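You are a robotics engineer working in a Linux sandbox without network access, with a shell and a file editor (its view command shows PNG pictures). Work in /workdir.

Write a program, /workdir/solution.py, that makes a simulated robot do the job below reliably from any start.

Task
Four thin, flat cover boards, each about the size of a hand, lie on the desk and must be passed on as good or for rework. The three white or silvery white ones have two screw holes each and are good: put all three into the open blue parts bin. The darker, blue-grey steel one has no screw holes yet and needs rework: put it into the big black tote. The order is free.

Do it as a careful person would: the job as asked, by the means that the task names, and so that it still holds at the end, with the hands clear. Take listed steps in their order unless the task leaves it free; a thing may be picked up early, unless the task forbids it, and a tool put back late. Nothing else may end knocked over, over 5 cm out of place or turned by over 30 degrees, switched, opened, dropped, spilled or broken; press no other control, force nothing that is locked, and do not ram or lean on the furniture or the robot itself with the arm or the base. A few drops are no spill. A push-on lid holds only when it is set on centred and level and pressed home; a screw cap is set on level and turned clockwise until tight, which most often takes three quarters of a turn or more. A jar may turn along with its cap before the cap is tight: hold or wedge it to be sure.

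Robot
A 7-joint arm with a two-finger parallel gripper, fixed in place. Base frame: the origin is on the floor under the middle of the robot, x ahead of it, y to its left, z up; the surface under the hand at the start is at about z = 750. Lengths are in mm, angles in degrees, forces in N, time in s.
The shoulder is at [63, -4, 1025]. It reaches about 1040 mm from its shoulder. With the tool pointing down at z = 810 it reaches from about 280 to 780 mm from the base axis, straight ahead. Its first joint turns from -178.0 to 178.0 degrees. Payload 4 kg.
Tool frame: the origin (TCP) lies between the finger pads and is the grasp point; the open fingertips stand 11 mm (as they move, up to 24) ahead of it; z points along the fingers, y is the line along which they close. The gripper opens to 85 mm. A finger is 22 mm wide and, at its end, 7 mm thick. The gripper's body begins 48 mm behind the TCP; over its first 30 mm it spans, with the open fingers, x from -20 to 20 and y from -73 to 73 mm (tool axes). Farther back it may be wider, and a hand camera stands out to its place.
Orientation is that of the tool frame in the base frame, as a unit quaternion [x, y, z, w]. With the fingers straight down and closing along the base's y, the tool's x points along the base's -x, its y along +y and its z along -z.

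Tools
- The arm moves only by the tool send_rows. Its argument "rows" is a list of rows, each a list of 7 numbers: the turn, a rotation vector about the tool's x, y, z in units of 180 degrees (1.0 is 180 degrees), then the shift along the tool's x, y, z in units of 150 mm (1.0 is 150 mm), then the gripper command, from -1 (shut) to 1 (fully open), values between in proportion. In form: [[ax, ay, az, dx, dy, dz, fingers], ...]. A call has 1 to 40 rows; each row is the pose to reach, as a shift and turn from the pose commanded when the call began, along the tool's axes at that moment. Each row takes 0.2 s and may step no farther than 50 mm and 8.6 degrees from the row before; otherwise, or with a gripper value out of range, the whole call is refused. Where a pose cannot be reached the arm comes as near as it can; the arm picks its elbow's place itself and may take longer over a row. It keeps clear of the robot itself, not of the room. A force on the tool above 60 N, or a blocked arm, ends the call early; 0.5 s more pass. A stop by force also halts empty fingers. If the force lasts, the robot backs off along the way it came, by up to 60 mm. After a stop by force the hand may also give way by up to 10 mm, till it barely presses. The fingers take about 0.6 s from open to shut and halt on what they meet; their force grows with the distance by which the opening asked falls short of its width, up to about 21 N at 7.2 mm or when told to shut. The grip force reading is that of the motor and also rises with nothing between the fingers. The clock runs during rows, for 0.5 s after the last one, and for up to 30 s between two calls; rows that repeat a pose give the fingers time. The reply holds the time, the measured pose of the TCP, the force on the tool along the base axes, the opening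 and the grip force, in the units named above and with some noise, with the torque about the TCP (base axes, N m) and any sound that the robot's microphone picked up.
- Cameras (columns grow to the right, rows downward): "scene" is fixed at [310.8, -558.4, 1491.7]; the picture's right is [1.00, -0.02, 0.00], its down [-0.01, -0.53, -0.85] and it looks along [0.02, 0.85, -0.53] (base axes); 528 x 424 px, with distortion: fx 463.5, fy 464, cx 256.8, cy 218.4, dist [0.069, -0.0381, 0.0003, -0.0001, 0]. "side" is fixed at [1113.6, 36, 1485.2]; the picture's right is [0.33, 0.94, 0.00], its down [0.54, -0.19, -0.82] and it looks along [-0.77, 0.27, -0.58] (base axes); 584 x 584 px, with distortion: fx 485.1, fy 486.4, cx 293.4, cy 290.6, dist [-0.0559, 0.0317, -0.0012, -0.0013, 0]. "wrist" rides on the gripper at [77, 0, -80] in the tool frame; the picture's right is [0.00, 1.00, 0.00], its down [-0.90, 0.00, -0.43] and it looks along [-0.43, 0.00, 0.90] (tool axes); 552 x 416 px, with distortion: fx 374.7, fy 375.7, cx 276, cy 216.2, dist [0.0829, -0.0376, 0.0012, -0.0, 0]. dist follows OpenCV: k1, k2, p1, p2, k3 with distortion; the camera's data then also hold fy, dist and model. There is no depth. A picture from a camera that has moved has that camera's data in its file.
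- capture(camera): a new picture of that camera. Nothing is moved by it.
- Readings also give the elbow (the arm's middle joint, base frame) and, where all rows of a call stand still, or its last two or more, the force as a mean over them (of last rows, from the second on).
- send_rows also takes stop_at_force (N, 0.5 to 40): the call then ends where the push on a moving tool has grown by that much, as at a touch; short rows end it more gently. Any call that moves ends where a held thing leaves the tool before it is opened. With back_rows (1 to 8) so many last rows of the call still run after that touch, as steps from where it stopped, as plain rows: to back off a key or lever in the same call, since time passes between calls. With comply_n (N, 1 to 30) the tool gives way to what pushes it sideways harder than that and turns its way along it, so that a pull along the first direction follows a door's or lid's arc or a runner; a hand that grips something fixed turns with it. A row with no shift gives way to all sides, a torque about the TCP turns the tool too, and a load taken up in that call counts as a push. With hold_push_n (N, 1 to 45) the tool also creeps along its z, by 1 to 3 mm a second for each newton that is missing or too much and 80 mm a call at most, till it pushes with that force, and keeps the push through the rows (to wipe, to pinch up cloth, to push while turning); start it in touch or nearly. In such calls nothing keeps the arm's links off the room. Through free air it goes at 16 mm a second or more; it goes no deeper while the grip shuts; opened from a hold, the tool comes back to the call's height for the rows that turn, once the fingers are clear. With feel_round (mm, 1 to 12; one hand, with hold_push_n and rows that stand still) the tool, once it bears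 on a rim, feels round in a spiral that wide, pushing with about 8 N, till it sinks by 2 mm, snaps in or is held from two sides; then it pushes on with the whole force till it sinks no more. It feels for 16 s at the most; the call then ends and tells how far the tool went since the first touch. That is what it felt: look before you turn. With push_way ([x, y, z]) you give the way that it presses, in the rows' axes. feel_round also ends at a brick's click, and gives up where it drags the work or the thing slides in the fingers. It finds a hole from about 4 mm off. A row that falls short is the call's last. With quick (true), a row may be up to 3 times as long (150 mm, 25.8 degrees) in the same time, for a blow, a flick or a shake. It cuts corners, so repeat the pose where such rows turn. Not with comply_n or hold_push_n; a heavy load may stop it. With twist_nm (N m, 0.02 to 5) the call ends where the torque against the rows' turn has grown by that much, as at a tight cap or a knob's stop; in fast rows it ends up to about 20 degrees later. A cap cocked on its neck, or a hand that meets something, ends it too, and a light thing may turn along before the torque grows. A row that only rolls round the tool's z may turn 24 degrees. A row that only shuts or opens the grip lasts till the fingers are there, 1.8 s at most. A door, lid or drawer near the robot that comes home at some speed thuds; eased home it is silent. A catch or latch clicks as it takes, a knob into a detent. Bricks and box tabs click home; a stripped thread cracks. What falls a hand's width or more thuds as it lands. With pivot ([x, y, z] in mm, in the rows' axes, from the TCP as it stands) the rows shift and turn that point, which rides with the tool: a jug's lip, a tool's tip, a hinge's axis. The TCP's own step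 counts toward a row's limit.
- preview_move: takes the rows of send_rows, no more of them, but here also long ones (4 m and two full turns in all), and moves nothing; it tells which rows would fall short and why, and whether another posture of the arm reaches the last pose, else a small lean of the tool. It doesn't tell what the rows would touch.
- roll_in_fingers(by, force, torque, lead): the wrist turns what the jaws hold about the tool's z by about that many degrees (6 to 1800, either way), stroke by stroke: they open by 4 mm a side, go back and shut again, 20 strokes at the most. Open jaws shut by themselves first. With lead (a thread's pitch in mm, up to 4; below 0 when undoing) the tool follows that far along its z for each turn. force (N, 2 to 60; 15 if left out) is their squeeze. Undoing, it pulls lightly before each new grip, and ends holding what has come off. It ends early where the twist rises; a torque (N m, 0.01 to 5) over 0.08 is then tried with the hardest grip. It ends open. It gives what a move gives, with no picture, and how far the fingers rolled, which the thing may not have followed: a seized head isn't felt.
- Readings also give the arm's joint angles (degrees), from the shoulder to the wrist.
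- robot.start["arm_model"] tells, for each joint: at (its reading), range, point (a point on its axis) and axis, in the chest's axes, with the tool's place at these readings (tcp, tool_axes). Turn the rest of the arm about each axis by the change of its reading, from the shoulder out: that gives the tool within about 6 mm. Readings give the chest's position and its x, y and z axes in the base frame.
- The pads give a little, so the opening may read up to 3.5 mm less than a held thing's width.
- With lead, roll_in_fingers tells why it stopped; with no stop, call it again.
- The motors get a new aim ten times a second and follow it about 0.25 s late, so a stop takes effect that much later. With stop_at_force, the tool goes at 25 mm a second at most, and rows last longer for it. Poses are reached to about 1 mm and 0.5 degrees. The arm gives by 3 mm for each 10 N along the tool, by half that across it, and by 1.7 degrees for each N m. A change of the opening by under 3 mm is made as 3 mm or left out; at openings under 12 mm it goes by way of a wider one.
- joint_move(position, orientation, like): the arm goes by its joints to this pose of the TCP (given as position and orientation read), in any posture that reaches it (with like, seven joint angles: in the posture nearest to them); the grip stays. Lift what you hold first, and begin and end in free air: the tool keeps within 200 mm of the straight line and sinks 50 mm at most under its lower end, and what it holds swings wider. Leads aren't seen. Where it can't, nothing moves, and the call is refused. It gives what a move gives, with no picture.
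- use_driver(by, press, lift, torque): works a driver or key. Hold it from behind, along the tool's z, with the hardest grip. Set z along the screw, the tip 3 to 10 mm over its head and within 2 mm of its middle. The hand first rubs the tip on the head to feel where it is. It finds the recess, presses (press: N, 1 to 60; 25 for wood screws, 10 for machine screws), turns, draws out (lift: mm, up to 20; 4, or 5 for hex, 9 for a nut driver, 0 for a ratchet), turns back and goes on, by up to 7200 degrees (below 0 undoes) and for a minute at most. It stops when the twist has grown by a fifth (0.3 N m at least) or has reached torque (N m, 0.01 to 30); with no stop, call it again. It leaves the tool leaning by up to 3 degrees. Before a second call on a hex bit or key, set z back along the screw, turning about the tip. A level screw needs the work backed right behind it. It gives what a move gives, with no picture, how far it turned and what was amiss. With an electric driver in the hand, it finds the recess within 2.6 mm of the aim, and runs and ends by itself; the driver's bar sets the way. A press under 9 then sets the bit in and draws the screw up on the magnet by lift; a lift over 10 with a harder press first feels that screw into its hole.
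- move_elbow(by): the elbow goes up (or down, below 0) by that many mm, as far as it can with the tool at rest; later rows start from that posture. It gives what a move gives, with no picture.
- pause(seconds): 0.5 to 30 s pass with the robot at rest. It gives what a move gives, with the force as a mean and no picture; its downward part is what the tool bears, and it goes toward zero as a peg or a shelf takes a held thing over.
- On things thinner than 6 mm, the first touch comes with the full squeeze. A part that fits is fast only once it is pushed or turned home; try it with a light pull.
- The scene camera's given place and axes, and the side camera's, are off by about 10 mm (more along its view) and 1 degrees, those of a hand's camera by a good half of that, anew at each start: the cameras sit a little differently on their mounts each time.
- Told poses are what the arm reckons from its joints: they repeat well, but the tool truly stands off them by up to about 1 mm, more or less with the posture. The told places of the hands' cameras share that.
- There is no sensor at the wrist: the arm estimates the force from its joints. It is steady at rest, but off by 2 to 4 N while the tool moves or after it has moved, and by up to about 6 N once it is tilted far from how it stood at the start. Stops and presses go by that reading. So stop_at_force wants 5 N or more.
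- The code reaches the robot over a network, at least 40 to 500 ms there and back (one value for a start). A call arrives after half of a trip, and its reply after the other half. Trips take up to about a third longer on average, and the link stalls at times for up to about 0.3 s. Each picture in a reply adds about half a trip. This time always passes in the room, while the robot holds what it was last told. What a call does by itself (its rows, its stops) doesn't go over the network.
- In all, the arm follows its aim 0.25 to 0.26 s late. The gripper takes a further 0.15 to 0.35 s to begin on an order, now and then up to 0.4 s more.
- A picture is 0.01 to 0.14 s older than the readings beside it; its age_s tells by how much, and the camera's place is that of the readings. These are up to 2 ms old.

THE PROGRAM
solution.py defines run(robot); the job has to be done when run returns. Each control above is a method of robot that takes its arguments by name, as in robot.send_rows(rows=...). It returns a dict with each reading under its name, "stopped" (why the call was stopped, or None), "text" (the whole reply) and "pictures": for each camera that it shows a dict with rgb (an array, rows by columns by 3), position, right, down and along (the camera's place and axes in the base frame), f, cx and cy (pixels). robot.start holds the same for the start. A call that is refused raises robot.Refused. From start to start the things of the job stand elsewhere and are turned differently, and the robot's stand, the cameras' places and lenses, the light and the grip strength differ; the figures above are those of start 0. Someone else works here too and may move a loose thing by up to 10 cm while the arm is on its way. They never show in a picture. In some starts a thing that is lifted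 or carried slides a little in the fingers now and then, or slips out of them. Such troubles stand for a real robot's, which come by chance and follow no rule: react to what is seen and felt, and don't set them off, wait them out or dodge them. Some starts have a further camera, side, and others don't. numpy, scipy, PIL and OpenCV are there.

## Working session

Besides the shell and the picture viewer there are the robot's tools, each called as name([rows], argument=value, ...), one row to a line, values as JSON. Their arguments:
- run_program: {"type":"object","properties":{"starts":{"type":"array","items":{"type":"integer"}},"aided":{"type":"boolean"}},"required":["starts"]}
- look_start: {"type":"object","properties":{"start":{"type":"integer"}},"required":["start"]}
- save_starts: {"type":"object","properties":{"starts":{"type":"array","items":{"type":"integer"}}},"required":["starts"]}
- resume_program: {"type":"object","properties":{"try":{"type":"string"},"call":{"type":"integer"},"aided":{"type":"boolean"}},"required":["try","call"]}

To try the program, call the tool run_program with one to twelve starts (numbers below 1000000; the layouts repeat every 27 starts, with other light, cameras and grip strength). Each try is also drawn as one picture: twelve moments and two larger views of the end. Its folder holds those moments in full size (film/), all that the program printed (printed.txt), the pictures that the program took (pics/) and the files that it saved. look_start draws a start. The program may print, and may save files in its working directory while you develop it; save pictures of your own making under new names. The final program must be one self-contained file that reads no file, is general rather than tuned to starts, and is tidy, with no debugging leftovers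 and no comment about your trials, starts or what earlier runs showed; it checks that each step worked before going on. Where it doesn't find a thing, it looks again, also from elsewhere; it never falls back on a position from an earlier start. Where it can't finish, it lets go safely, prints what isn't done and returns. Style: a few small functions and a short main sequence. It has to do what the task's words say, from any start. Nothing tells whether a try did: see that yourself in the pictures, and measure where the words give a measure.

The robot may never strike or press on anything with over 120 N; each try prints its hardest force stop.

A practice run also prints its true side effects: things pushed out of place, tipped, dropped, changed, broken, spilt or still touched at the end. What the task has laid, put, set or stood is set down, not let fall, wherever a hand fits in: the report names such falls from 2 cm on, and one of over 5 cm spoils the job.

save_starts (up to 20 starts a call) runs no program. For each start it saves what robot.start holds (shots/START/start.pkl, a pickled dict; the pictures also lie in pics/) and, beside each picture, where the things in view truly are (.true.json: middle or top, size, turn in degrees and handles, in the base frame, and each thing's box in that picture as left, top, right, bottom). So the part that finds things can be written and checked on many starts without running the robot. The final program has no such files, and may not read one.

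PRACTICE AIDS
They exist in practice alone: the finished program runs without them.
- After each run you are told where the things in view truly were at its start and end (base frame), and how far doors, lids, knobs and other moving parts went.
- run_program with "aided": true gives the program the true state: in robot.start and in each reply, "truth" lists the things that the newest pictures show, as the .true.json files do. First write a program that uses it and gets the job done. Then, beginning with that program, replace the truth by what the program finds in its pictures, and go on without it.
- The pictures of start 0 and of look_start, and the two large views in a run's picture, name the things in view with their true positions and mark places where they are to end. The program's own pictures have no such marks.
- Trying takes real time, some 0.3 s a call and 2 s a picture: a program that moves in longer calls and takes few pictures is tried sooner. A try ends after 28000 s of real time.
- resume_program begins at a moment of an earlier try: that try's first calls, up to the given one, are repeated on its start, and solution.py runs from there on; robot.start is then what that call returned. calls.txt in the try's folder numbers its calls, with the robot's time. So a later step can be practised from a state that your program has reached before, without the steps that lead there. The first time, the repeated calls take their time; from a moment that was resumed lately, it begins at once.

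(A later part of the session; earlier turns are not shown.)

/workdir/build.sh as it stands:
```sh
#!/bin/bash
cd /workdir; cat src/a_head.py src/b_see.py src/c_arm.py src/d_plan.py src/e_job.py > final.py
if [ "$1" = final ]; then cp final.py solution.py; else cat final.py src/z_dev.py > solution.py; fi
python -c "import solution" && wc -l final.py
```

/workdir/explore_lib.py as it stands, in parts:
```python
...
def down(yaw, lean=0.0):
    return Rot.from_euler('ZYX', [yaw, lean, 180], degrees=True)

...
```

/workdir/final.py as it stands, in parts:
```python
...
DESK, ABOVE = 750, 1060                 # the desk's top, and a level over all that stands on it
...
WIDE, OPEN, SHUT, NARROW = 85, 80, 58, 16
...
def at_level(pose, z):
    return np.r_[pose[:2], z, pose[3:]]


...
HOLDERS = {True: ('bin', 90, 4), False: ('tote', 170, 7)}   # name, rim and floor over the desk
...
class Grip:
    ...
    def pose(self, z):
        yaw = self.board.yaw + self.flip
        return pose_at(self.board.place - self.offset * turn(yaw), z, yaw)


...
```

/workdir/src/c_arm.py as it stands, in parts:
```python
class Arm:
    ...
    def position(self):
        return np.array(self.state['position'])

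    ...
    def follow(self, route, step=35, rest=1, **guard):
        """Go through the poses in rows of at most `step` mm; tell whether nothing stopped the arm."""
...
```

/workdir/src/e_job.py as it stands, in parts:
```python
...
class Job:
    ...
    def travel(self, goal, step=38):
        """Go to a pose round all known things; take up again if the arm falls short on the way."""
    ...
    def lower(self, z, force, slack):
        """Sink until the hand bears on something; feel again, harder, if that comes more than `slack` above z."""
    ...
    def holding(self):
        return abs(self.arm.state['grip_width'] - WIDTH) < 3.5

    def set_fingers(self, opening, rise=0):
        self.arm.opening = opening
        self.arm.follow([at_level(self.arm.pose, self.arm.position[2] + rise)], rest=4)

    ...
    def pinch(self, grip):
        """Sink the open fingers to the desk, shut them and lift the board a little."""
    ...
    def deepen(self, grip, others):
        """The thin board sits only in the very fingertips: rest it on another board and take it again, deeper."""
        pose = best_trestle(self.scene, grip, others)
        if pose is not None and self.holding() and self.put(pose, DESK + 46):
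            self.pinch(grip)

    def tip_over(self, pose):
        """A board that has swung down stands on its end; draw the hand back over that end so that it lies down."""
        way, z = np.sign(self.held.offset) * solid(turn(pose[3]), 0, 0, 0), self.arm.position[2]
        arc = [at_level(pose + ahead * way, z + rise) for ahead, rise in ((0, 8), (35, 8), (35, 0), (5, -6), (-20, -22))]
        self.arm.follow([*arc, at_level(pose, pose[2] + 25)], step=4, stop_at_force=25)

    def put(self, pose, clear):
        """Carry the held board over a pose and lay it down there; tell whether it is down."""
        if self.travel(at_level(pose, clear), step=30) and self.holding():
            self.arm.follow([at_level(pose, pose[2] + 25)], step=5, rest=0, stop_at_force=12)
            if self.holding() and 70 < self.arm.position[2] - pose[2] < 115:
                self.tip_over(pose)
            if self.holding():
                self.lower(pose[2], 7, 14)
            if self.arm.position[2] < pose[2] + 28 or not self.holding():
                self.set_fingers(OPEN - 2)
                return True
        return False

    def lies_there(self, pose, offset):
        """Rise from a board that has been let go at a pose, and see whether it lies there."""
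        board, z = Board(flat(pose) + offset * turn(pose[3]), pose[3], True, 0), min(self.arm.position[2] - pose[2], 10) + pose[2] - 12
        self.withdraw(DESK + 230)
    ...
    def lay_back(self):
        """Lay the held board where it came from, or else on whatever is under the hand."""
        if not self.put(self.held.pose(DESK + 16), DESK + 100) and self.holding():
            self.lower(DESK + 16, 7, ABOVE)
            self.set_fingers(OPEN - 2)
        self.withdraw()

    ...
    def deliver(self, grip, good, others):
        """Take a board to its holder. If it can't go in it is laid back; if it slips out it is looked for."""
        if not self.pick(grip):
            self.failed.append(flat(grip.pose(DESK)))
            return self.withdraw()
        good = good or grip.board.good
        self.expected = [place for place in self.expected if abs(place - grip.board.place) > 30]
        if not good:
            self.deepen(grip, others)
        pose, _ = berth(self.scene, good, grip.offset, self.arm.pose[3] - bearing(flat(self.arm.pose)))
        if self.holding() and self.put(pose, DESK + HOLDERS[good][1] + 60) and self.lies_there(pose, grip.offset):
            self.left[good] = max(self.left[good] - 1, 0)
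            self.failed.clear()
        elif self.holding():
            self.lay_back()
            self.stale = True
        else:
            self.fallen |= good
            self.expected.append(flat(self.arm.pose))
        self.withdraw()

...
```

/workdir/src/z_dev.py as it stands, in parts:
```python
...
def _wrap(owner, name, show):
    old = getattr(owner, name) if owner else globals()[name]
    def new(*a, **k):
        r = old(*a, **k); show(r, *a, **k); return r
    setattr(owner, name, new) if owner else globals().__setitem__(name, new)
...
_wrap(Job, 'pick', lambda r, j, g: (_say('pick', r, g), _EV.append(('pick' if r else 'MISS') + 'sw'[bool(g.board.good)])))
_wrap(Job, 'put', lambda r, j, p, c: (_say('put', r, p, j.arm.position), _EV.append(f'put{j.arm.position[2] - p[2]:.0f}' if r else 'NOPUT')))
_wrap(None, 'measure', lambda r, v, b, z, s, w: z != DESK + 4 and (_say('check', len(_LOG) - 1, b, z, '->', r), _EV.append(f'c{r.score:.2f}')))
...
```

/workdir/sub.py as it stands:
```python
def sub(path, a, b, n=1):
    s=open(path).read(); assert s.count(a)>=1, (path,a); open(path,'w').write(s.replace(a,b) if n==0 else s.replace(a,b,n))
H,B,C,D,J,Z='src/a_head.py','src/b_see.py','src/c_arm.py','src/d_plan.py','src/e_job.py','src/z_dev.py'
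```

View /workdir/v/sc.png

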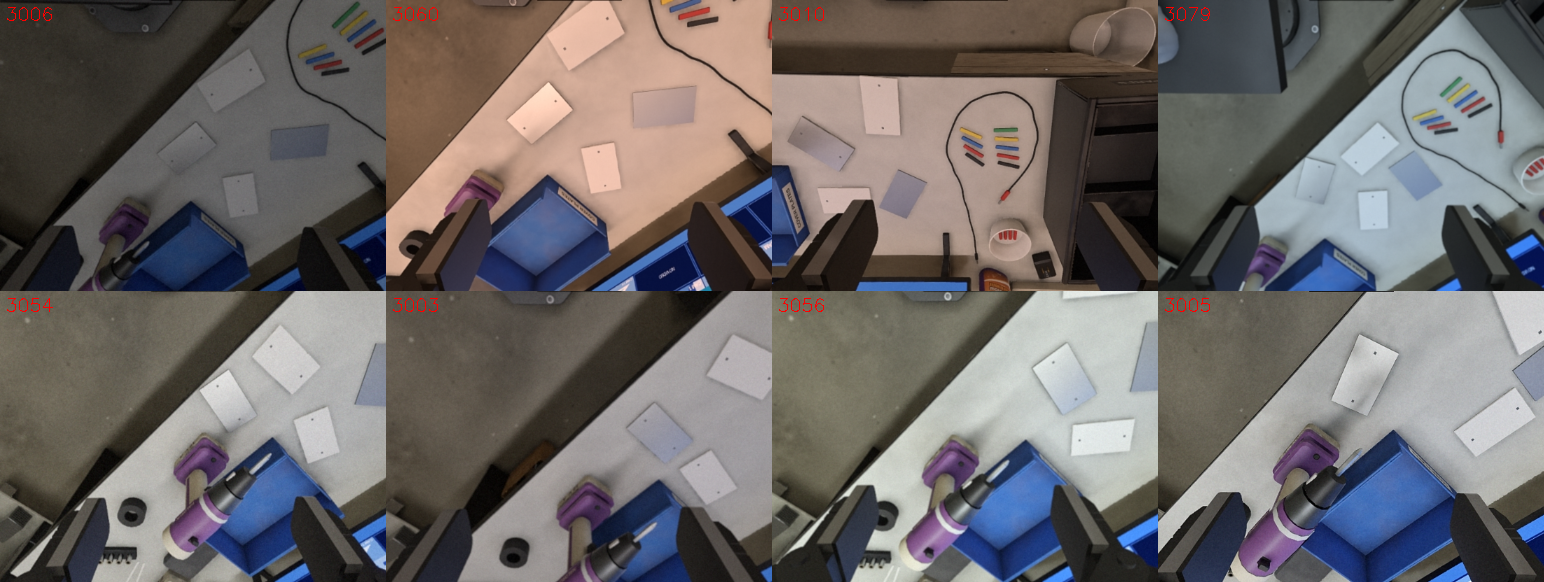

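run_program(starts=[3006,3060,3010,3079,3054,3003], aided=true)

```text
start 3006: the program ran to its end; ended at 243 s after 104 calls; force stops 0; side effects: none; picture: runs/031_start3006/film.png
truly, at the start (base frame, mm): blank cover plate middle [293.0, 329.0, 752.0], turned -147.0 degrees; cover plates bin middle [725.0, 230.0, 795.0], turned -135.0 degrees; steel blank plate middle [420.0, 479.0, 751.0], turned 96.0 degrees; black storage tote middle [74.0, 704.0, 835.0], turned -132.0 degrees; blank cover plate middle [554.0, 368.0, 752.0], turned -78.0 degrees; blank cover plate middle [435.0, 243.0, 752.0], turned 41.0 degrees; purple cordless drill chuck middle [555.0, 150.0, 943.0], turned to -0.0 degrees (shut 0.0, open 360.0)
truly, at the end (base frame, mm): blank cover plate middle [728.0, 227.0, 761.0], turned -135.0 degrees; cover plates bin middle [725.0, 230.0, 795.0], turned -135.0 degrees; steel blank plate middle [83.0, 695.0, 758.0], turned -42.0 degrees; black storage tote middle [74.0, 704.0, 835.0], turned -132.0 degrees; blank cover plate middle [727.0, 229.0, 756.0], turned -135.0 degrees; blank cover plate middle [746.0, 207.0, 766.0], turned 42.0 degrees; purple cordless drill chuck middle [555.0, 150.0, 943.0], turned to -0.0 degrees (shut 0.0, open 360.0); heat shrink sleeve middle [240.0, 471.0, 752.0], turned -69.0 degrees; purple cordless drill direction switch middle [638.0, 80.0, 975.0], turned to 20.0 degrees (shut -20.0, open 20.0); heat shrink sleeve middle [252.0, 487.0, 752.0], turned -73.0 degrees; heat shrink sleeve middle [264.0, 503.0, 752.0], turned -77.0 degrees; purple cordless drill middle [620.0, 95.0, 883.0], turned -130.0 degrees; heat shrink sleeve middle [276.0, 520.0, 752.0], turned -81.0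 degrees; heat shrink sleeve middle [185.0, 515.0, 752.0], turned -43.0 degrees; black test lead middle [265.0, 544.0, 752.0]; heat shrink sleeve middle [197.0, 531.0, 752.0], turned -47.0 degrees
truly, parts that move: purple cordless drill chuck turns from 0 (shut) to 360 (open) degrees: -0 at the start, -0 to -0 on the way, -0 at the end; telephone one key slides from 0 (shut) to 3 (open) mm: -0 at the start, -0 to -0 on the way, -0 at the end; telephone four key slides from 0 (shut) to 3 (open) mm: -0 at the start, -0 to -0 on the way, -0 at the end; telephone two key slides from 0 (shut) to 3 (open) mm: -0 at the start, -0 to -0 on the way, -0 at the end; telephone seven key slides from 0 (shut) to 3 (open) mm: -0 at the start, -0 to -0 on the way, -0 at the end; telephone five key slides from 0 (shut) to 3 (open) mm: -0 at the start, -0 to -0 on the way, -0 at the end; telephone star key slides from 0 (shut) to 3 (open) mm: -0 at the start, -0 to -0 on the way, -0 at the end; telephone eight key slides from 0 (shut) to 3 (open) mm: -0 at the start, -0 to -0 on the way, -0 at the end
survey8:dbtm picks trestle put0 put0 c0.88 pickw put0 c1.24 pickw put5 c1.23 pickw put9 c0.96 cpu42

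start 3060: the program ran to its end; ended at 506 s after 198 calls; force stops 0; side effects: none; picture: runs/031_start3060/film.png
truly, at the start (base frame, mm): blank cover plate middle [293.0, 329.0, 752.0], turned -147.0 degrees; cover plates bin middle [725.0, 230.0, 795.0], turned -135.0 degrees; steel blank plate middle [420.0, 479.0, 751.0], turned 96.0 degrees; black storage tote middle [74.0, 704.0, 835.0], turned -132.0 degrees; blank cover plate middle [554.0, 368.0, 752.0], turned -78.0 degrees; blank cover plate middle [435.0, 243.0, 752.0], turned 41.0 degrees; purple cordless drill chuck middle [555.0, 150.0, 943.0], turned to -0.0 degrees (shut 0.0, open 360.0); purple cordless drill direction switch middle [638.0, 80.0, 975.0], turned to 20.0 degrees (shut -20.0, open 20.0); purple cordless drill trigger middle [607.0, 106.0, 901.0], slid to -0.0 (shut 0.0, open 8.0); camera monitor middle [734.0, 458.0, 1000.0], turned -45.0 degrees
truly, at the end (base frame, mm): blank cover plate middle [728.0, 229.0, 756.0], turned -135.0 degrees; cover plates bin middle [723.0, 229.0, 795.0], turned -135.0 degrees; steel blank plate middle [60.0, 717.0, 758.0], turned 138.0 degrees; black storage tote middle [74.0, 704.0, 835.0], turned -132.0 degrees; blank cover plate middle [728.0, 231.0, 761.0], turned -136.0 degrees; blank cover plate middle [748.0, 209.0, 766.0], turned 44.0 degrees; purple cordless drill chuck middle [555.0, 150.0, 943.0], turned to -0.0 degrees (shut 0.0, open 360.0); purple cordless drill trigger middle [607.0, 106.0, 901.0], slid to -0.0 (shut 0.0, open 8.0); heat shrink sleeve middle [240.0, 471.0, 752.0], turned -69.0 degrees; purple cordless drill direction switch middle [638.0, 80.0, 975.0], turned to 20.0 degrees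 (shut -20.0, open 20.0); heat shrink sleeve middle [252.0, 487.0, 752.0], turned -73.0 degrees; purple cordless drill middle [620.0, 95.0, 883.0], turned -130.0 degrees; heat shrink sleeve middle [264.0, 503.0, 752.0], turned -77.0 degrees; heat shrink sleeve middle [276.0, 520.0, 752.0], turned -81.0 degrees; heat shrink sleeve middle [185.0, 515.0, 752.0], turned -43.0 degrees; black test lead middle [265.0, 544.0, 752.0]
truly, parts that move: purple cordless drill chuck turns from 0 (shut) to 360 (open) degrees: -0 at the start, -0 to -0 on the way, -0 at the end; purple cordless drill direction switch turns from -20 (shut) to 20 (open) degrees: 20 at the start, 20 to 20 on the way, 20 at the end; purple cordless drill trigger slides from 0 (shut) to 8 (open) mm: -0 at the start, -0 to -0 on the way, -0 at the end; telephone one key slides from 0 (shut) to 3 (open) mm: -0 at the start, -0 to -0 on the way, -0 at the end; telephone four key slides from 0 (shut) to 3 (open) mm: -0 at the start, -0 to -0 on the way, -0 at the end; telephone seven key slides from 0 (shut) to 3 (open) mm: -0 at the start, -0 to -0 on the way, -0 at the end; telephone two key slides from 0 (shut) to 3 (open) mm: -0 at the start, -0 to -0 on the way, -0 at the end; telephone five key slides from 0 (shut) to 3 (open) mm: -0 at the start, -0 to -0 on the way, -0 at the end
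straight survey8:dbtm picks trestle LOST[543 423 776] put4 picks trestle LOST[565 430 797] NOPUT picks trestle put-4 LOST[394 209 763] put-0 c0.90 pickw put-3 c1.23 pickw put5 c1.23 pickw LOST[494 348 928] NOPUT pickw put10 c1.02 cpu92

start 3010: the program ran to its end; ended at 250 s after 103 calls; force stops 0; side effects: none; picture: runs/031_start3010/film.png
truly, at the start (base frame, mm): blank cover plate middle [450.0, 88.0, 752.0], turned -93.0 degrees; cover plates bin middle [675.0, -250.0, 795.0], turned 180.0 degrees; steel blank plate middle [656.0, 108.0, 751.0], turned 152.0 degrees; black storage tote middle [550.0, 545.0, 835.0], turned -177.0 degrees; blank cover plate middle [670.0, -20.0, 752.0], turned 180.0 degrees; blank cover plate middle [532.0, -44.0, 752.0], turned -38.0 degrees; heat shrink sleeve middle [503.0, 263.0, 752.0], turned -114.0 degrees; heat shrink sleeve middle [495.0, 333.0, 752.0], turned -88.0 degrees; heat shrink sleeve middle [523.0, 266.0, 752.0], turned -118.0 degrees; heat shrink sleeve middle [515.0, 336.0, 752.0], turned -92.0 degrees
truly, at the end (base frame, mm): blank cover plate middle [679.0, -256.0, 756.0], turned -180.0 degrees; cover plates bin middle [675.0, -250.0, 795.0], turned 180.0 degrees; steel blank plate middle [552.0, 557.0, 758.0], turned -88.0 degrees; black storage tote middle [550.0, 545.0, 835.0], turned -177.0 degrees; blank cover plate middle [678.0, -255.0, 761.0], turned 179.0 degrees; blank cover plate middle [679.0, -283.0, 766.0], turned -1.0 degrees; purple cordless drill chuck middle [498.0, -187.0, 943.0], turned to -0.0 degrees (shut 0.0, open 360.0); purple cordless drill direction switch middle [507.0, -294.0, 975.0], turned to 20.0 degrees (shut -20.0, open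 20.0); purple cordless drill middle [505.0, -272.0, 883.0], turned -175.0 degrees; heat shrink sleeve middle [503.0, 263.0, 752.0], turned -114.0 degrees; heat shrink sleeve middle [523.0, 266.0, 752.0], turned -118.0 degrees; heat shrink sleeve middle [543.0, 269.0, 752.0], turned -122.0 degrees; heat shrink sleeve middle [563.0, 272.0, 752.0], turned -126.0 degrees; drill battery pack middle [505.0, -269.0, 772.0], turned -175.0 degrees; black test lead middle [573.0, 297.0, 752.0]; heat shrink sleeve middle [495.0, 333.0, 752.0], turned -88.0 degrees
truly, parts that move: telephone one key slides from 0 (shut) to 3 (open) mm: -0 at the start, -0 to -0 on the way, -0 at the end; telephone four key slides from 0 (shut) to 3 (open) mm: -0 at the start, -0 to -0 on the way, -0 at the end; telephone seven key slides from 0 (shut) to 3 (open) mm: -0 at the start, -0 to -0 on the way, -0 at the end; telephone two key slides from 0 (shut) to 3 (open) mm: -0 at the start, -0 to -0 on the way, -0 at the end; telephone five key slides from 0 (shut) to 3 (open) mm: -0 at the start, -0 to -0 on the way, -0 at the end; purple cordless drill chuck turns from 0 (shut) to 360 (open) degrees: -0 at the start, -0 to -0 on the way, -0 at the end; purple cordless drill direction switch turns from -20 (shut) to 20 (open) degrees: 20 at the start, 20 to 20 on the way, 20 at the end; stubby impact driver chuck turns from 0 (shut) to 360 (open) degrees: -0 at the start, -0 to -0 on the way, -0 at the end
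straight survey8:dbtm picks trestle put0 put0 c0.93 pickw put1 c1.30 pickw put5 c1.20 pickw put10 c1.05 cpu38

start 3079: the program ran to its end; ended at 290 s after 115 calls; force stops 0; side effects: none; picture: runs/031_start3079/film.png
truly, at the start (base frame, mm): blank cover plate middle [283.0, 396.0, 752.0], turned -135.0 degrees; cover plates bin middle [689.0, 265.0, 795.0], turned -135.0 degrees; steel blank plate middle [352.0, 504.0, 751.0], turned 39.0 degrees; black storage tote middle [39.0, 739.0, 835.0], turned -132.0 degrees; blank cover plate middle [446.0, 410.0, 752.0], turned -86.0 degrees; blank cover plate middle [363.0, 272.0, 752.0], turned -107.0 degrees
truly, at the end (base frame, mm): blank cover plate middle [717.0, 247.0, 766.0], turned -134.0 degrees; cover plates bin middle [690.0, 265.0, 795.0], turned -135.0 degrees; steel blank plate middle [32.0, 749.0, 758.0], turned 138.0 degrees; black storage tote middle [39.0, 739.0, 835.0], turned -132.0 degrees; blank cover plate middle [697.0, 268.0, 756.0], turned -136.0 degrees; blank cover plate middle [697.0, 267.0, 761.0], turned -135.0 degrees; purple cordless drill chuck middle [519.0, 185.0, 943.0], turned to -0.0 degrees (shut 0.0, open 360.0); purple cordless drill trigger middle [571.0, 142.0, 901.0], slid to -0.0 (shut 0.0, open 8.0); purple cordless drill direction switch middle [602.0, 116.0, 975.0], turned to 20.0 degrees (shut -20.0, open 20.0); purple cordless drill middle [585.0, 130.0, 883.0], turned -130.0 degrees; heat shrink sleeve middle [205.0, 506.0, 752.0], turned -69.0 degrees; heat shrink sleeve middle [217.0, 523.0, 752.0], turned -73.0 degrees; heat shrink sleeve middle [229.0, 539.0, 752.0], turned -77.0 degrees; heat shrink sleeve middle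 [241.0, 555.0, 752.0], turned -81.0 degrees; black test lead middle [230.0, 580.0, 752.0]; drill battery pack middle [582.0, 132.0, 772.0], turned -130.0 degrees
truly, parts that move: purple cordless drill chuck turns from 0 (shut) to 360 (open) degrees: -0 at the start, -0 to -0 on the way, -0 at the end; purple cordless drill trigger slides from 0 (shut) to 8 (open) mm: -0 at the start, -0 to -0 on the way, -0 at the end; purple cordless drill direction switch turns from -20 (shut) to 20 (open) degrees: 20 at the start, 20 to 20 on the way, 20 at the end; stubby impact driver chuck turns from 0 (shut) to 360 (open) degrees: -0 at the start, -0 to -0 on the way, -0 at the end; monitor power key slides from 0 (shut) to 3 (open) mm: -0 at the start, -0 to -0 on the way, -0 at the end; telephone one key slides from 0 (shut) to 3 (open) mm: -0 at the start, -0 to -0 on the way, -0 at the end; telephone two key slides from 0 (shut) to 3 (open) mm: -0 at the start, -0 to -0 on the way, -0 at the end; telephone four key slides from 0 (shut) to 3 (open) mm: -0 at the start, -0 to -0 on the way, -0 at the end
straight survey8:dbtm straight picks trestle put1 put1 c0.87 pickw put1 c1.25 pickw LOST[606 319 955] NOPUT pickw put6 c1.27 pickw put11 c1.16 cpu42

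start 3054: the program ran to its end; ended at 365 s after 127 calls; force stops 0; side effects: none; picture: runs/031_start3054/film.png
truly, at the start (base frame, mm): blank cover plate middle [415.0, 326.0, 752.0], turned 140.0 degrees; cover plates bin middle [725.0, 301.0, 795.0], turned -135.0 degrees; steel blank plate middle [445.0, 513.0, 751.0], turned -4.0 degrees; black storage tote middle [74.0, 774.0, 835.0], turned -132.0 degrees; blank cover plate middle [568.0, 414.0, 752.0], turned -65.0 degrees; blank cover plate middle [494.0, 224.0, 752.0], turned -55.0 degrees; purple cordless drill chuck middle [555.0, 221.0, 943.0], turned to -0.0 degrees (shut 0.0, open 360.0); purple cordless drill direction switch middle [638.0, 151.0, 975.0], turned to 20.0 degrees (shut -20.0, open 20.0); purple cordless drill trigger middle [607.0, 177.0, 901.0], slid to -0.0 (shut 0.0, open 8.0); purple cordless drill middle [620.0, 166.0, 883.0], turned -130.0 degrees
truly, at the end (base frame, mm): blank cover plate middle [730.0, 298.0, 756.0], turned 45.0 degrees; cover plates bin middle [725.0, 301.0, 795.0], turned -135.0 degrees; steel blank plate middle [76.0, 774.0, 758.0], turned -42.0 degrees; black storage tote middle [74.0, 774.0, 835.0], turned -132.0 degrees; blank cover plate middle [732.0, 297.0, 761.0], turned -134.0 degrees; blank cover plate middle [731.0, 297.0, 766.0], turned -134.0 degrees; purple cordless drill chuck middle [555.0, 221.0, 943.0], turned to -0.0 degrees (shut 0.0, open 360.0); purple cordless drill direction switch middle [638.0, 151.0, 975.0], turned to 20.0 degrees (shut -20.0, open 20.0); purple cordless drill middle [620.0, 166.0, 883.0], turned -130.0 degrees; heat shrink sleeve middle [240.0, 542.0, 752.0], turned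 -69.0 degrees; heat shrink sleeve middle [252.0, 558.0, 752.0], turned -73.0 degrees; heat shrink sleeve middle [264.0, 574.0, 752.0], turned -77.0 degrees; heat shrink sleeve middle [276.0, 590.0, 752.0], turned -81.0 degrees
truly, parts that move: purple cordless drill chuck turns from 0 (shut) to 360 (open) degrees: -0 at the start, -0 to -0 on the way, -0 at the end; purple cordless drill direction switch turns from -20 (shut) to 20 (open) degrees: 20 at the start, 20 to 20 on the way, 20 at the end; purple cordless drill trigger slides from 0 (shut) to 8 (open) mm: -0 at the start, -0 to -0 on the way, -0 at the end; stubby impact driver chuck turns from 0 (shut) to 360 (open) degrees: -0 at the start, -0 to -0 on the way, -0 at the end; monitor power key slides from 0 (shut) to 3 (open) mm: -0 at the start, -0 to -0 on the way, -0 at the end; telephone one key slides from 0 (shut) to 3 (open) mm: -0 at the start, -0 to -0 on the way, -0 at the end; telephone two key slides from 0 (shut) to 3 (open) mm: -0 at the start, -0 to -0 on the way, -0 at the end; telephone four key slides from 0 (shut) to 3 (open) mm: -0 at the start, -0 to -0 on the way, -0 at the end
survey8:dbtm picks trestle put-0 put8 c0.86 MISSw pickw put1 c1.24 slide pickw put6 c1.23 slide pickw put10 c1.25 cpu49

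start 3003: the program ran to its end; ended at 342 s after 130 calls; force stops 0; side effects: none; picture: runs/031_start3003/film.png
truly, at the start (base frame, mm): blank cover plate middle [350.0, 441.0, 752.0], turned 157.0 degrees; cover plates bin middle [725.0, 301.0, 795.0], turned -135.0 degrees; steel blank plate middle [430.0, 584.0, 751.0], turned -145.0 degrees; black storage tote middle [74.0, 774.0, 835.0], turned -132.0 degrees; blank cover plate middle [567.0, 420.0, 752.0], turned 128.0 degrees; blank cover plate middle [468.0, 311.0, 752.0], turned -43.0 degrees; purple cordless drill chuck middle [555.0, 220.0, 943.0], turned to -0.0 degrees (shut 0.0, open 360.0); purple cordless drill direction switch middle [638.0, 151.0, 975.0], turned to 20.0 degrees (shut -20.0, open 20.0); purple cordless drill trigger middle [607.0, 177.0, 901.0], slid to -0.0 (shut 0.0, open 8.0); purple cordless drill middle [620.0, 166.0, 883.0], turned -130.0 degrees
truly, at the end (base frame, mm): blank cover plate middle [726.0, 302.0, 756.0], turned 45.0 degrees; cover plates bin middle [725.0, 301.0, 795.0], turned -135.0 degrees; steel blank plate middle [73.0, 778.0, 758.0], turned 138.0 degrees; black storage tote middle [74.0, 774.0, 835.0], turned -132.0 degrees; blank cover plate middle [727.0, 301.0, 766.0], turned 45.0 degrees; blank cover plate middle [706.0, 322.0, 761.0], turned -135.0 degrees; purple cordless drill chuck middle [555.0, 220.0, 943.0], turned to -0.0 degrees (shut 0.0, open 360.0); purple cordless drill direction switch middle [638.0, 151.0, 975.0], turned to 20.0 degrees (shut -20.0, open 20.0); purple cordless drill middle [620.0, 166.0, 883.0], turned -130.0 degrees; heat shrink sleeve middle [240.0, 542.0, 752.0], turned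 -69.0 degrees; heat shrink sleeve middle [252.0, 558.0, 752.0], turned -73.0 degrees; heat shrink sleeve middle [264.0, 574.0, 752.0], turned -77.0 degrees; heat shrink sleeve middle [276.0, 590.0, 752.0], turned -81.0 degrees
truly, parts that move: purple cordless drill chuck turns from 0 (shut) to 360 (open) degrees: -0 at the start, -0 to -0 on the way, -0 at the end; purple cordless drill direction switch turns from -20 (shut) to 20 (open) degrees: 20 at the start, 20 to 20 on the way, 20 at the end; purple cordless drill trigger slides from 0 (shut) to 8 (open) mm: -0 at the start, -0 to -0 on the way, -0 at the end; telephone one key slides from 0 (shut) to 3 (open) mm: -0 at the start, -0 to -0 on the way, -0 at the end; telephone four key slides from 0 (shut) to 3 (open) mm: -0 at the start, -0 to -0 on the way, -0 at the end; telephone seven key slides from 0 (shut) to 3 (open) mm: -0 at the start, -0 to -0 on the way, -0 at the end; telephone star key slides from 0 (shut) to 3 (open) mm: -0 at the start, -0 to -0 on the way, -0 at the end; telephone two key slides from 0 (shut) to 3 (open) mm: -0 at the start, -0 to -0 on the way, -0 at the end
survey8:dbtm picks trestle LOST[403 567 800] NOPUT MISSs picks trestle put0 put7 c0.87 pickw put12 c1.20 pickw put12 c1.14 slide pickw put13 c1.22 cpu48
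```

```bash
cd /workdir; awk '/^survey/{f=1} f' runs/031_start3060/trace.txt | grep -v "berth\|TEXT\|face_down" | sed 's/stopped in row/S/; s/the force on the tool changed.*/F/; s/ 0\.00\]/]/; s/\] \[[-0-9. ]*\]$/]/' | cut -c1-150 | sed -n 1,75p
```

```text
survey True drill[(620,95) 140] bin[(726,231) 135] tote[(73,704) 48] monitor[(706,459) 45]
   go 3 [408 333 1075 44 -25.0] -> [408 333 1075] [-0.20 1.60 -0.40] 85 0.00 64 
look 8 [w(553,370,12 s1.20) w(293,330,123 s1.11) s(419,481,97 s0.69)]
   go 3 [412 224 945 33 -25.0] -> [411 224 945] [1.40 0.40 -2.2] 85 0.00 68 
look 9 [w(434,244,131 s1.26)]
   go 3 [423 449 920 97] -> [422 450 920] [-1.00 -2.2 0.40] 80 0.10 73 
track 10 s(419,481,97 s0.69) -> s(419,482,97 s0.81) [-4.5 1.80 2.2 0.40 0.28 0.78]
   go 1 [423 450 788 97] -> [424 450 789] [-0.40 -1.10 -0.70] 80 0.20 80 
track 11 s(419,482,97 s0.81) -> s(419,482,95 s0.49) [-4.5 1.80 2.2 0.40 0.28 0.78]
   go 1 [422 450 780 95] -> [422 450 779] [0.30 1.30 0.00] 80 0.10 82 
   go 1 [422 450 756 95] -> [422 450 762] [-0.40 -0.50 2.0] 80 0.50 84 S 7: F
   go 1 [422 450 764 95] -> [422 451 766] [-1.10 -0.60 3.7] 70 29.7 86 
   go 1 [422 450 795 95] -> [422 450 793] [0.30 -0.60 -3.5] 70 29.4 87 
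pick True grip(s(419,482,95 s0.49) f0 o32 w80 m49)
trestle [542 422 771 -78]
   go 3 [542 422 796 -78] -> [541 422 795] [1.00 1.00 -2.1] 70 29.9 93 
   go 1 [542 422 796 -78] -> [542 422 797] [1.30 1.20 -3.9] 70 30 94 
   go 1 [542 422 764 -78] -> [543 423 776] [-0.40 0.60 2.4] 52 6.8 97 S 8: the held thing left the tool; the commanded pose is 
   go 1 [543 423 776 -78] -> [543 422 774] [0.70 -0.40 -0.70] 78 0.00 99 
put True [542 422 771 -78]
   go 1 [543 423 756 -78] -> [544 424 769] [0.50 3.2 1.90] 78 0.30 101 S 4: F
   go 1 [544 424 756 -78] -> [546 424 768] [0.00 -2.4 3.9] 79 0.00 102 S 4: F
   go 1 [546 424 756 -78] -> [551 426 764] [2.6 -1.40 9.7] 81 4.9 104 
   go 1 [546 424 765 -78] -> [541 425 769] [-3.1 -1.70 16.3] 61 11.2 106 
   go 1 [546 424 771 -78] -> [546 423 762] [0.70 -1.30 6.1] 83 1.50 108 
   go 1 [546 424 796 -78] -> [546 423 792] [0.80 1.80 -1.10] 80 0.10 110 
   go 3 [546 424 1060 -78] -> [547 423 1060] [-1.60 -0.10 -0.80] 80 0.00 112 
   go 3 [432 321 1075 41 -25.0] -> [432 321 1076] [-1.40 0.00 -2.5] 85 0.00 116 
look 12 [w(434,244,131 s1.27) s(567,395,96 s0.54)]
   go 3 [521 402 945 41 -25.0] -> [521 403 944] [0.20 0.50 -1.20] 85 0.10 120 
look 13 [s(568,396,97 s0.58)]
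   go 3 [572 403 945 141 -25.0] -> [572 403 946] [-0.90 1.20 1.40] 85 0.10 126 
look 14 [s(568,396,97 s0.59)]
   go 3 [529 452 945 -59 -25.0] -> [529 453 946] [1.00 0.00 -1.70] 85 0.00 135 
look 15 []
   go 3 [274 303 945 55 -25.0] -> [273 304 944] [0.90 0.70 -0.80] 85 0.00 142 
look 16 [w(293,330,123 s1.18)]
   go 3 [526 350 945 37 -25.0] -> [527 349 946] [0.10 0.10 0.40] 85 0.10 146 
look 17 []
   go 3 [577 347 945 137 -25.0] -> [576 347 944] [-0.60 0.70 1.50] 85 0.00 152 
look 18 [w(434,244,131 s1.01) w(564,366,9 s0.85)]
   go 3 [563 427 920 -83] -> [564 428 921] [1.10 -1.50 -1.40] 80 0.00 162 
track 19 s(568,396,97 s0.59) -> s(569,397,98 s0.59) [-4.5 1.51 2.2 0.43 0.28 0.78]
   go 1 [564 429 788 -82] -> [564 429 788] [0.30 -1.00 0.90] 80 0.00 168 
track 20 s(569,397,98 s0.59) -> s(568,398,96 s0.58) [-4.5 1.51 2.2 0.43 0.28 0.78]
   go 1 [565 430 780 -83] -> [565 429 780] [-0.70 -1.50 -0.20] 80 0.00 170 
   go 1 [565 430 756 -83] -> [565 431 762] [-0.50 -0.60 1.20] 80 0.20 173 S 7: F
   go 1 [565 431 764 -83] -> [565 431 766] [-1.00 0.30 2.6] 70 29.7 174 
   go 1 [565 431 795 -83] -> [565 431 793] [0.10 -1.50 -1.80] 67 2.4 176 
pick True grip(s(568,398,96 s0.58) f180 o32 w80 m47)
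trestle [556 419 771 -81]
   go 3 [556 419 796 -81] -> [565 430 797] [-1.30 0.50 -1.80] 58 0.00 177 S 1: the held thing left the tool; the commanded pose is 
put False [556 419 771 -81]
   go 1 [565 430 822 -83] -> [566 429 822] [0.30 0.70 -2.5] 58 0.10 178 
   go 3 [565 430 1060 -83] -> [564 431 1060] [2.0 -0.90 -1.10] 58 0.00 181 
   go 3 [439 322 1075 40 -25.0] -> [440 322 1074] [-0.10 0.40 -1.10] 85 0.00 185 
look 21 [w(434,244,131 s1.28) s(570,395,96 s0.59)]
   go 3 [540 408 945 40 -25.0] -> [539 409 944] [-0.10 1.30 -0.20] 85 0.00 189 
look 22 []
   go 3 [591 409 945 140 -25.0] -> [591 409 944] [-1.40 1.10 0.40] 85 0.10 195 
look 23 [s(570,395,96 s0.54)]
   go 3 [548 459 945 -60 -25.0] -> [548 458 945] [0.90 -1.50 -2.4] 85 0.00 204 
look 24 []
   go 3 [537 347 945 36 -25.0] -> [536 347 945] [-1.80 0.60 -1.40] 85 0.00 210 
look 25 []
   go 3 [587 343 945 136 -25.0] -> [588 344 945] [0.10 -0.60 1.90] 85 0.20 216 
look 26 [w(434,244,131 s0.92)]
   go 3 [549 396 945 -64 -25.0] -> [548 396 945] [0.30 -0.40 -1.90] 85 0.00 224 
look 27 [w(435,243,131 s0.85)]
   go 3 [274 303 945 55 -25.0] -> [274 302 945] [-0.40 0.80 -1.70] 85 0.00 232 
look 28 [w(293,330,123 s1.19)]
   go 3 [311 269 1075 47 -25.0] -> [311 270 1075] [0.20 0.30 -1.70] 85 0.00 236 
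look 29 [w(434,244,131 s1.29) w(292,330,123 s1.15)]
   go 3 [447 416 1075 47 -25.0] -> [448 415 1074] [-0.30 1.20 -0.90] 85 0.00 240 
look 30 [w(292,330,123 s1.18) s(570,394,95 s0.55)]
```

```bash
cd /workdir; cat > p6.py <<'E'
from sub import *
sub(J,'''        if pose is not None and self.holding() and self.put(pose, DESK + 46):
            self.pinch(grip)
''','''        if pose is not None and self.holding() and self.bring_down(pose, DESK + 46):
            kept = self.holding()
            self.set_fingers(OPEN - 2)
            if kept:
                self.pinch(grip)
''')
sub(J,'''    def put(self, pose, clear):
        """Carry the held board over a pose and lay it down there; tell whether it is down."""
        if self.travel(at_level(pose, clear), step=30) and self.holding():
            self.arm.follow([at_level(pose, pose[2] + 25)], step=5, rest=0, stop_at_force=12)
            if self.holding() and 70 < self.arm.position[2] - pose[2] < 115:
                self.tip_over(pose)
            if self.holding():
                self.lower(pose[2], 7, 14)
            if self.arm.position[2] < pose[2] + 28 or not self.holding():
                self.set_fingers(OPEN - 2)
                return True
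        return False

    def lies_there(self, pose, offset):
        """Rise from a board that has been let go at a pose, and see whether it lies there."""
        board, z =''','''    def bring_down(self, pose, clear):
        """Carry the held board over a pose and lower it there; tell whether it is down."""
        if not (self.travel(at_level(pose, clear), step=30) and self.holding()):
            return False
        self.arm.follow([at_level(pose, pose[2] + 25)], step=5, rest=0, stop_at_force=12)
        if self.holding() and 70 < self.arm.position[2] - pose[2] < 115:
            self.tip_over(pose)
        if self.holding():
            self.lower(pose[2], 7, 14)
        return self.arm.position[2] < pose[2] + 28 or not self.holding()

    def leave(self, pose, offset):
        """Let go of a board that is down at a pose, rise, and see whether it lies there."""
        self.set_fingers(OPEN - 2)
        board, z =''')
sub(J,'''        if not self.put(self.held.pose(DESK + 16), DESK + 100) and self.holding():
            self.lower(DESK + 16, 7, ABOVE)
            self.set_fingers(OPEN - 2)
''','''        if not self.bring_down(self.held.pose(DESK + 16), DESK + 100) and self.holding():
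            self.lower(DESK + 16, 7, ABOVE)
        self.set_fingers(OPEN - 2)
''')
sub(J,'''self.put(pose, DESK + HOLDERS[good][1] + 60) and self.lies_there(pose, grip.offset):''','''self.bring_down(pose, DESK + HOLDERS[good][1] + 60) and self.leave(pose, grip.offset):''')
sub(Z,"_wrap(Job, 'put',","_wrap(Job, 'bring_down',")
E
python p6.py; ./build.sh; sed -n '/def deliver/,/def slide/p' src/e_job.py
```

```text
1037 final.py
    def deliver(self, grip, good, others):
        """Take a board to its holder. If it can't go in it is laid back; if it slips out it is looked for."""
        if not self.pick(grip):
            self.failed.append(flat(grip.pose(DESK)))
            return self.withdraw()
        good = good or grip.board.good
        self.expected = [place for place in self.expected if abs(place - grip.board.place) > 30]
        if not good:
            self.deepen(grip, others)
        pose, _ = berth(self.scene, good, grip.offset, self.arm.pose[3] - bearing(flat(self.arm.pose)))
        if self.holding() and self.bring_down(pose, DESK + HOLDERS[good][1] + 60) and self.leave(pose, grip.offset):
            self.left[good] = max(self.left[good] - 1, 0)
            self.failed.clear()
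        elif self.holding():
            self.lay_back()
            self.stale = True
        else:
            self.fallen |= good
            self.expected.append(flat(self.arm.pose))
        self.withdraw()

    def slide(self, board, boards):
```

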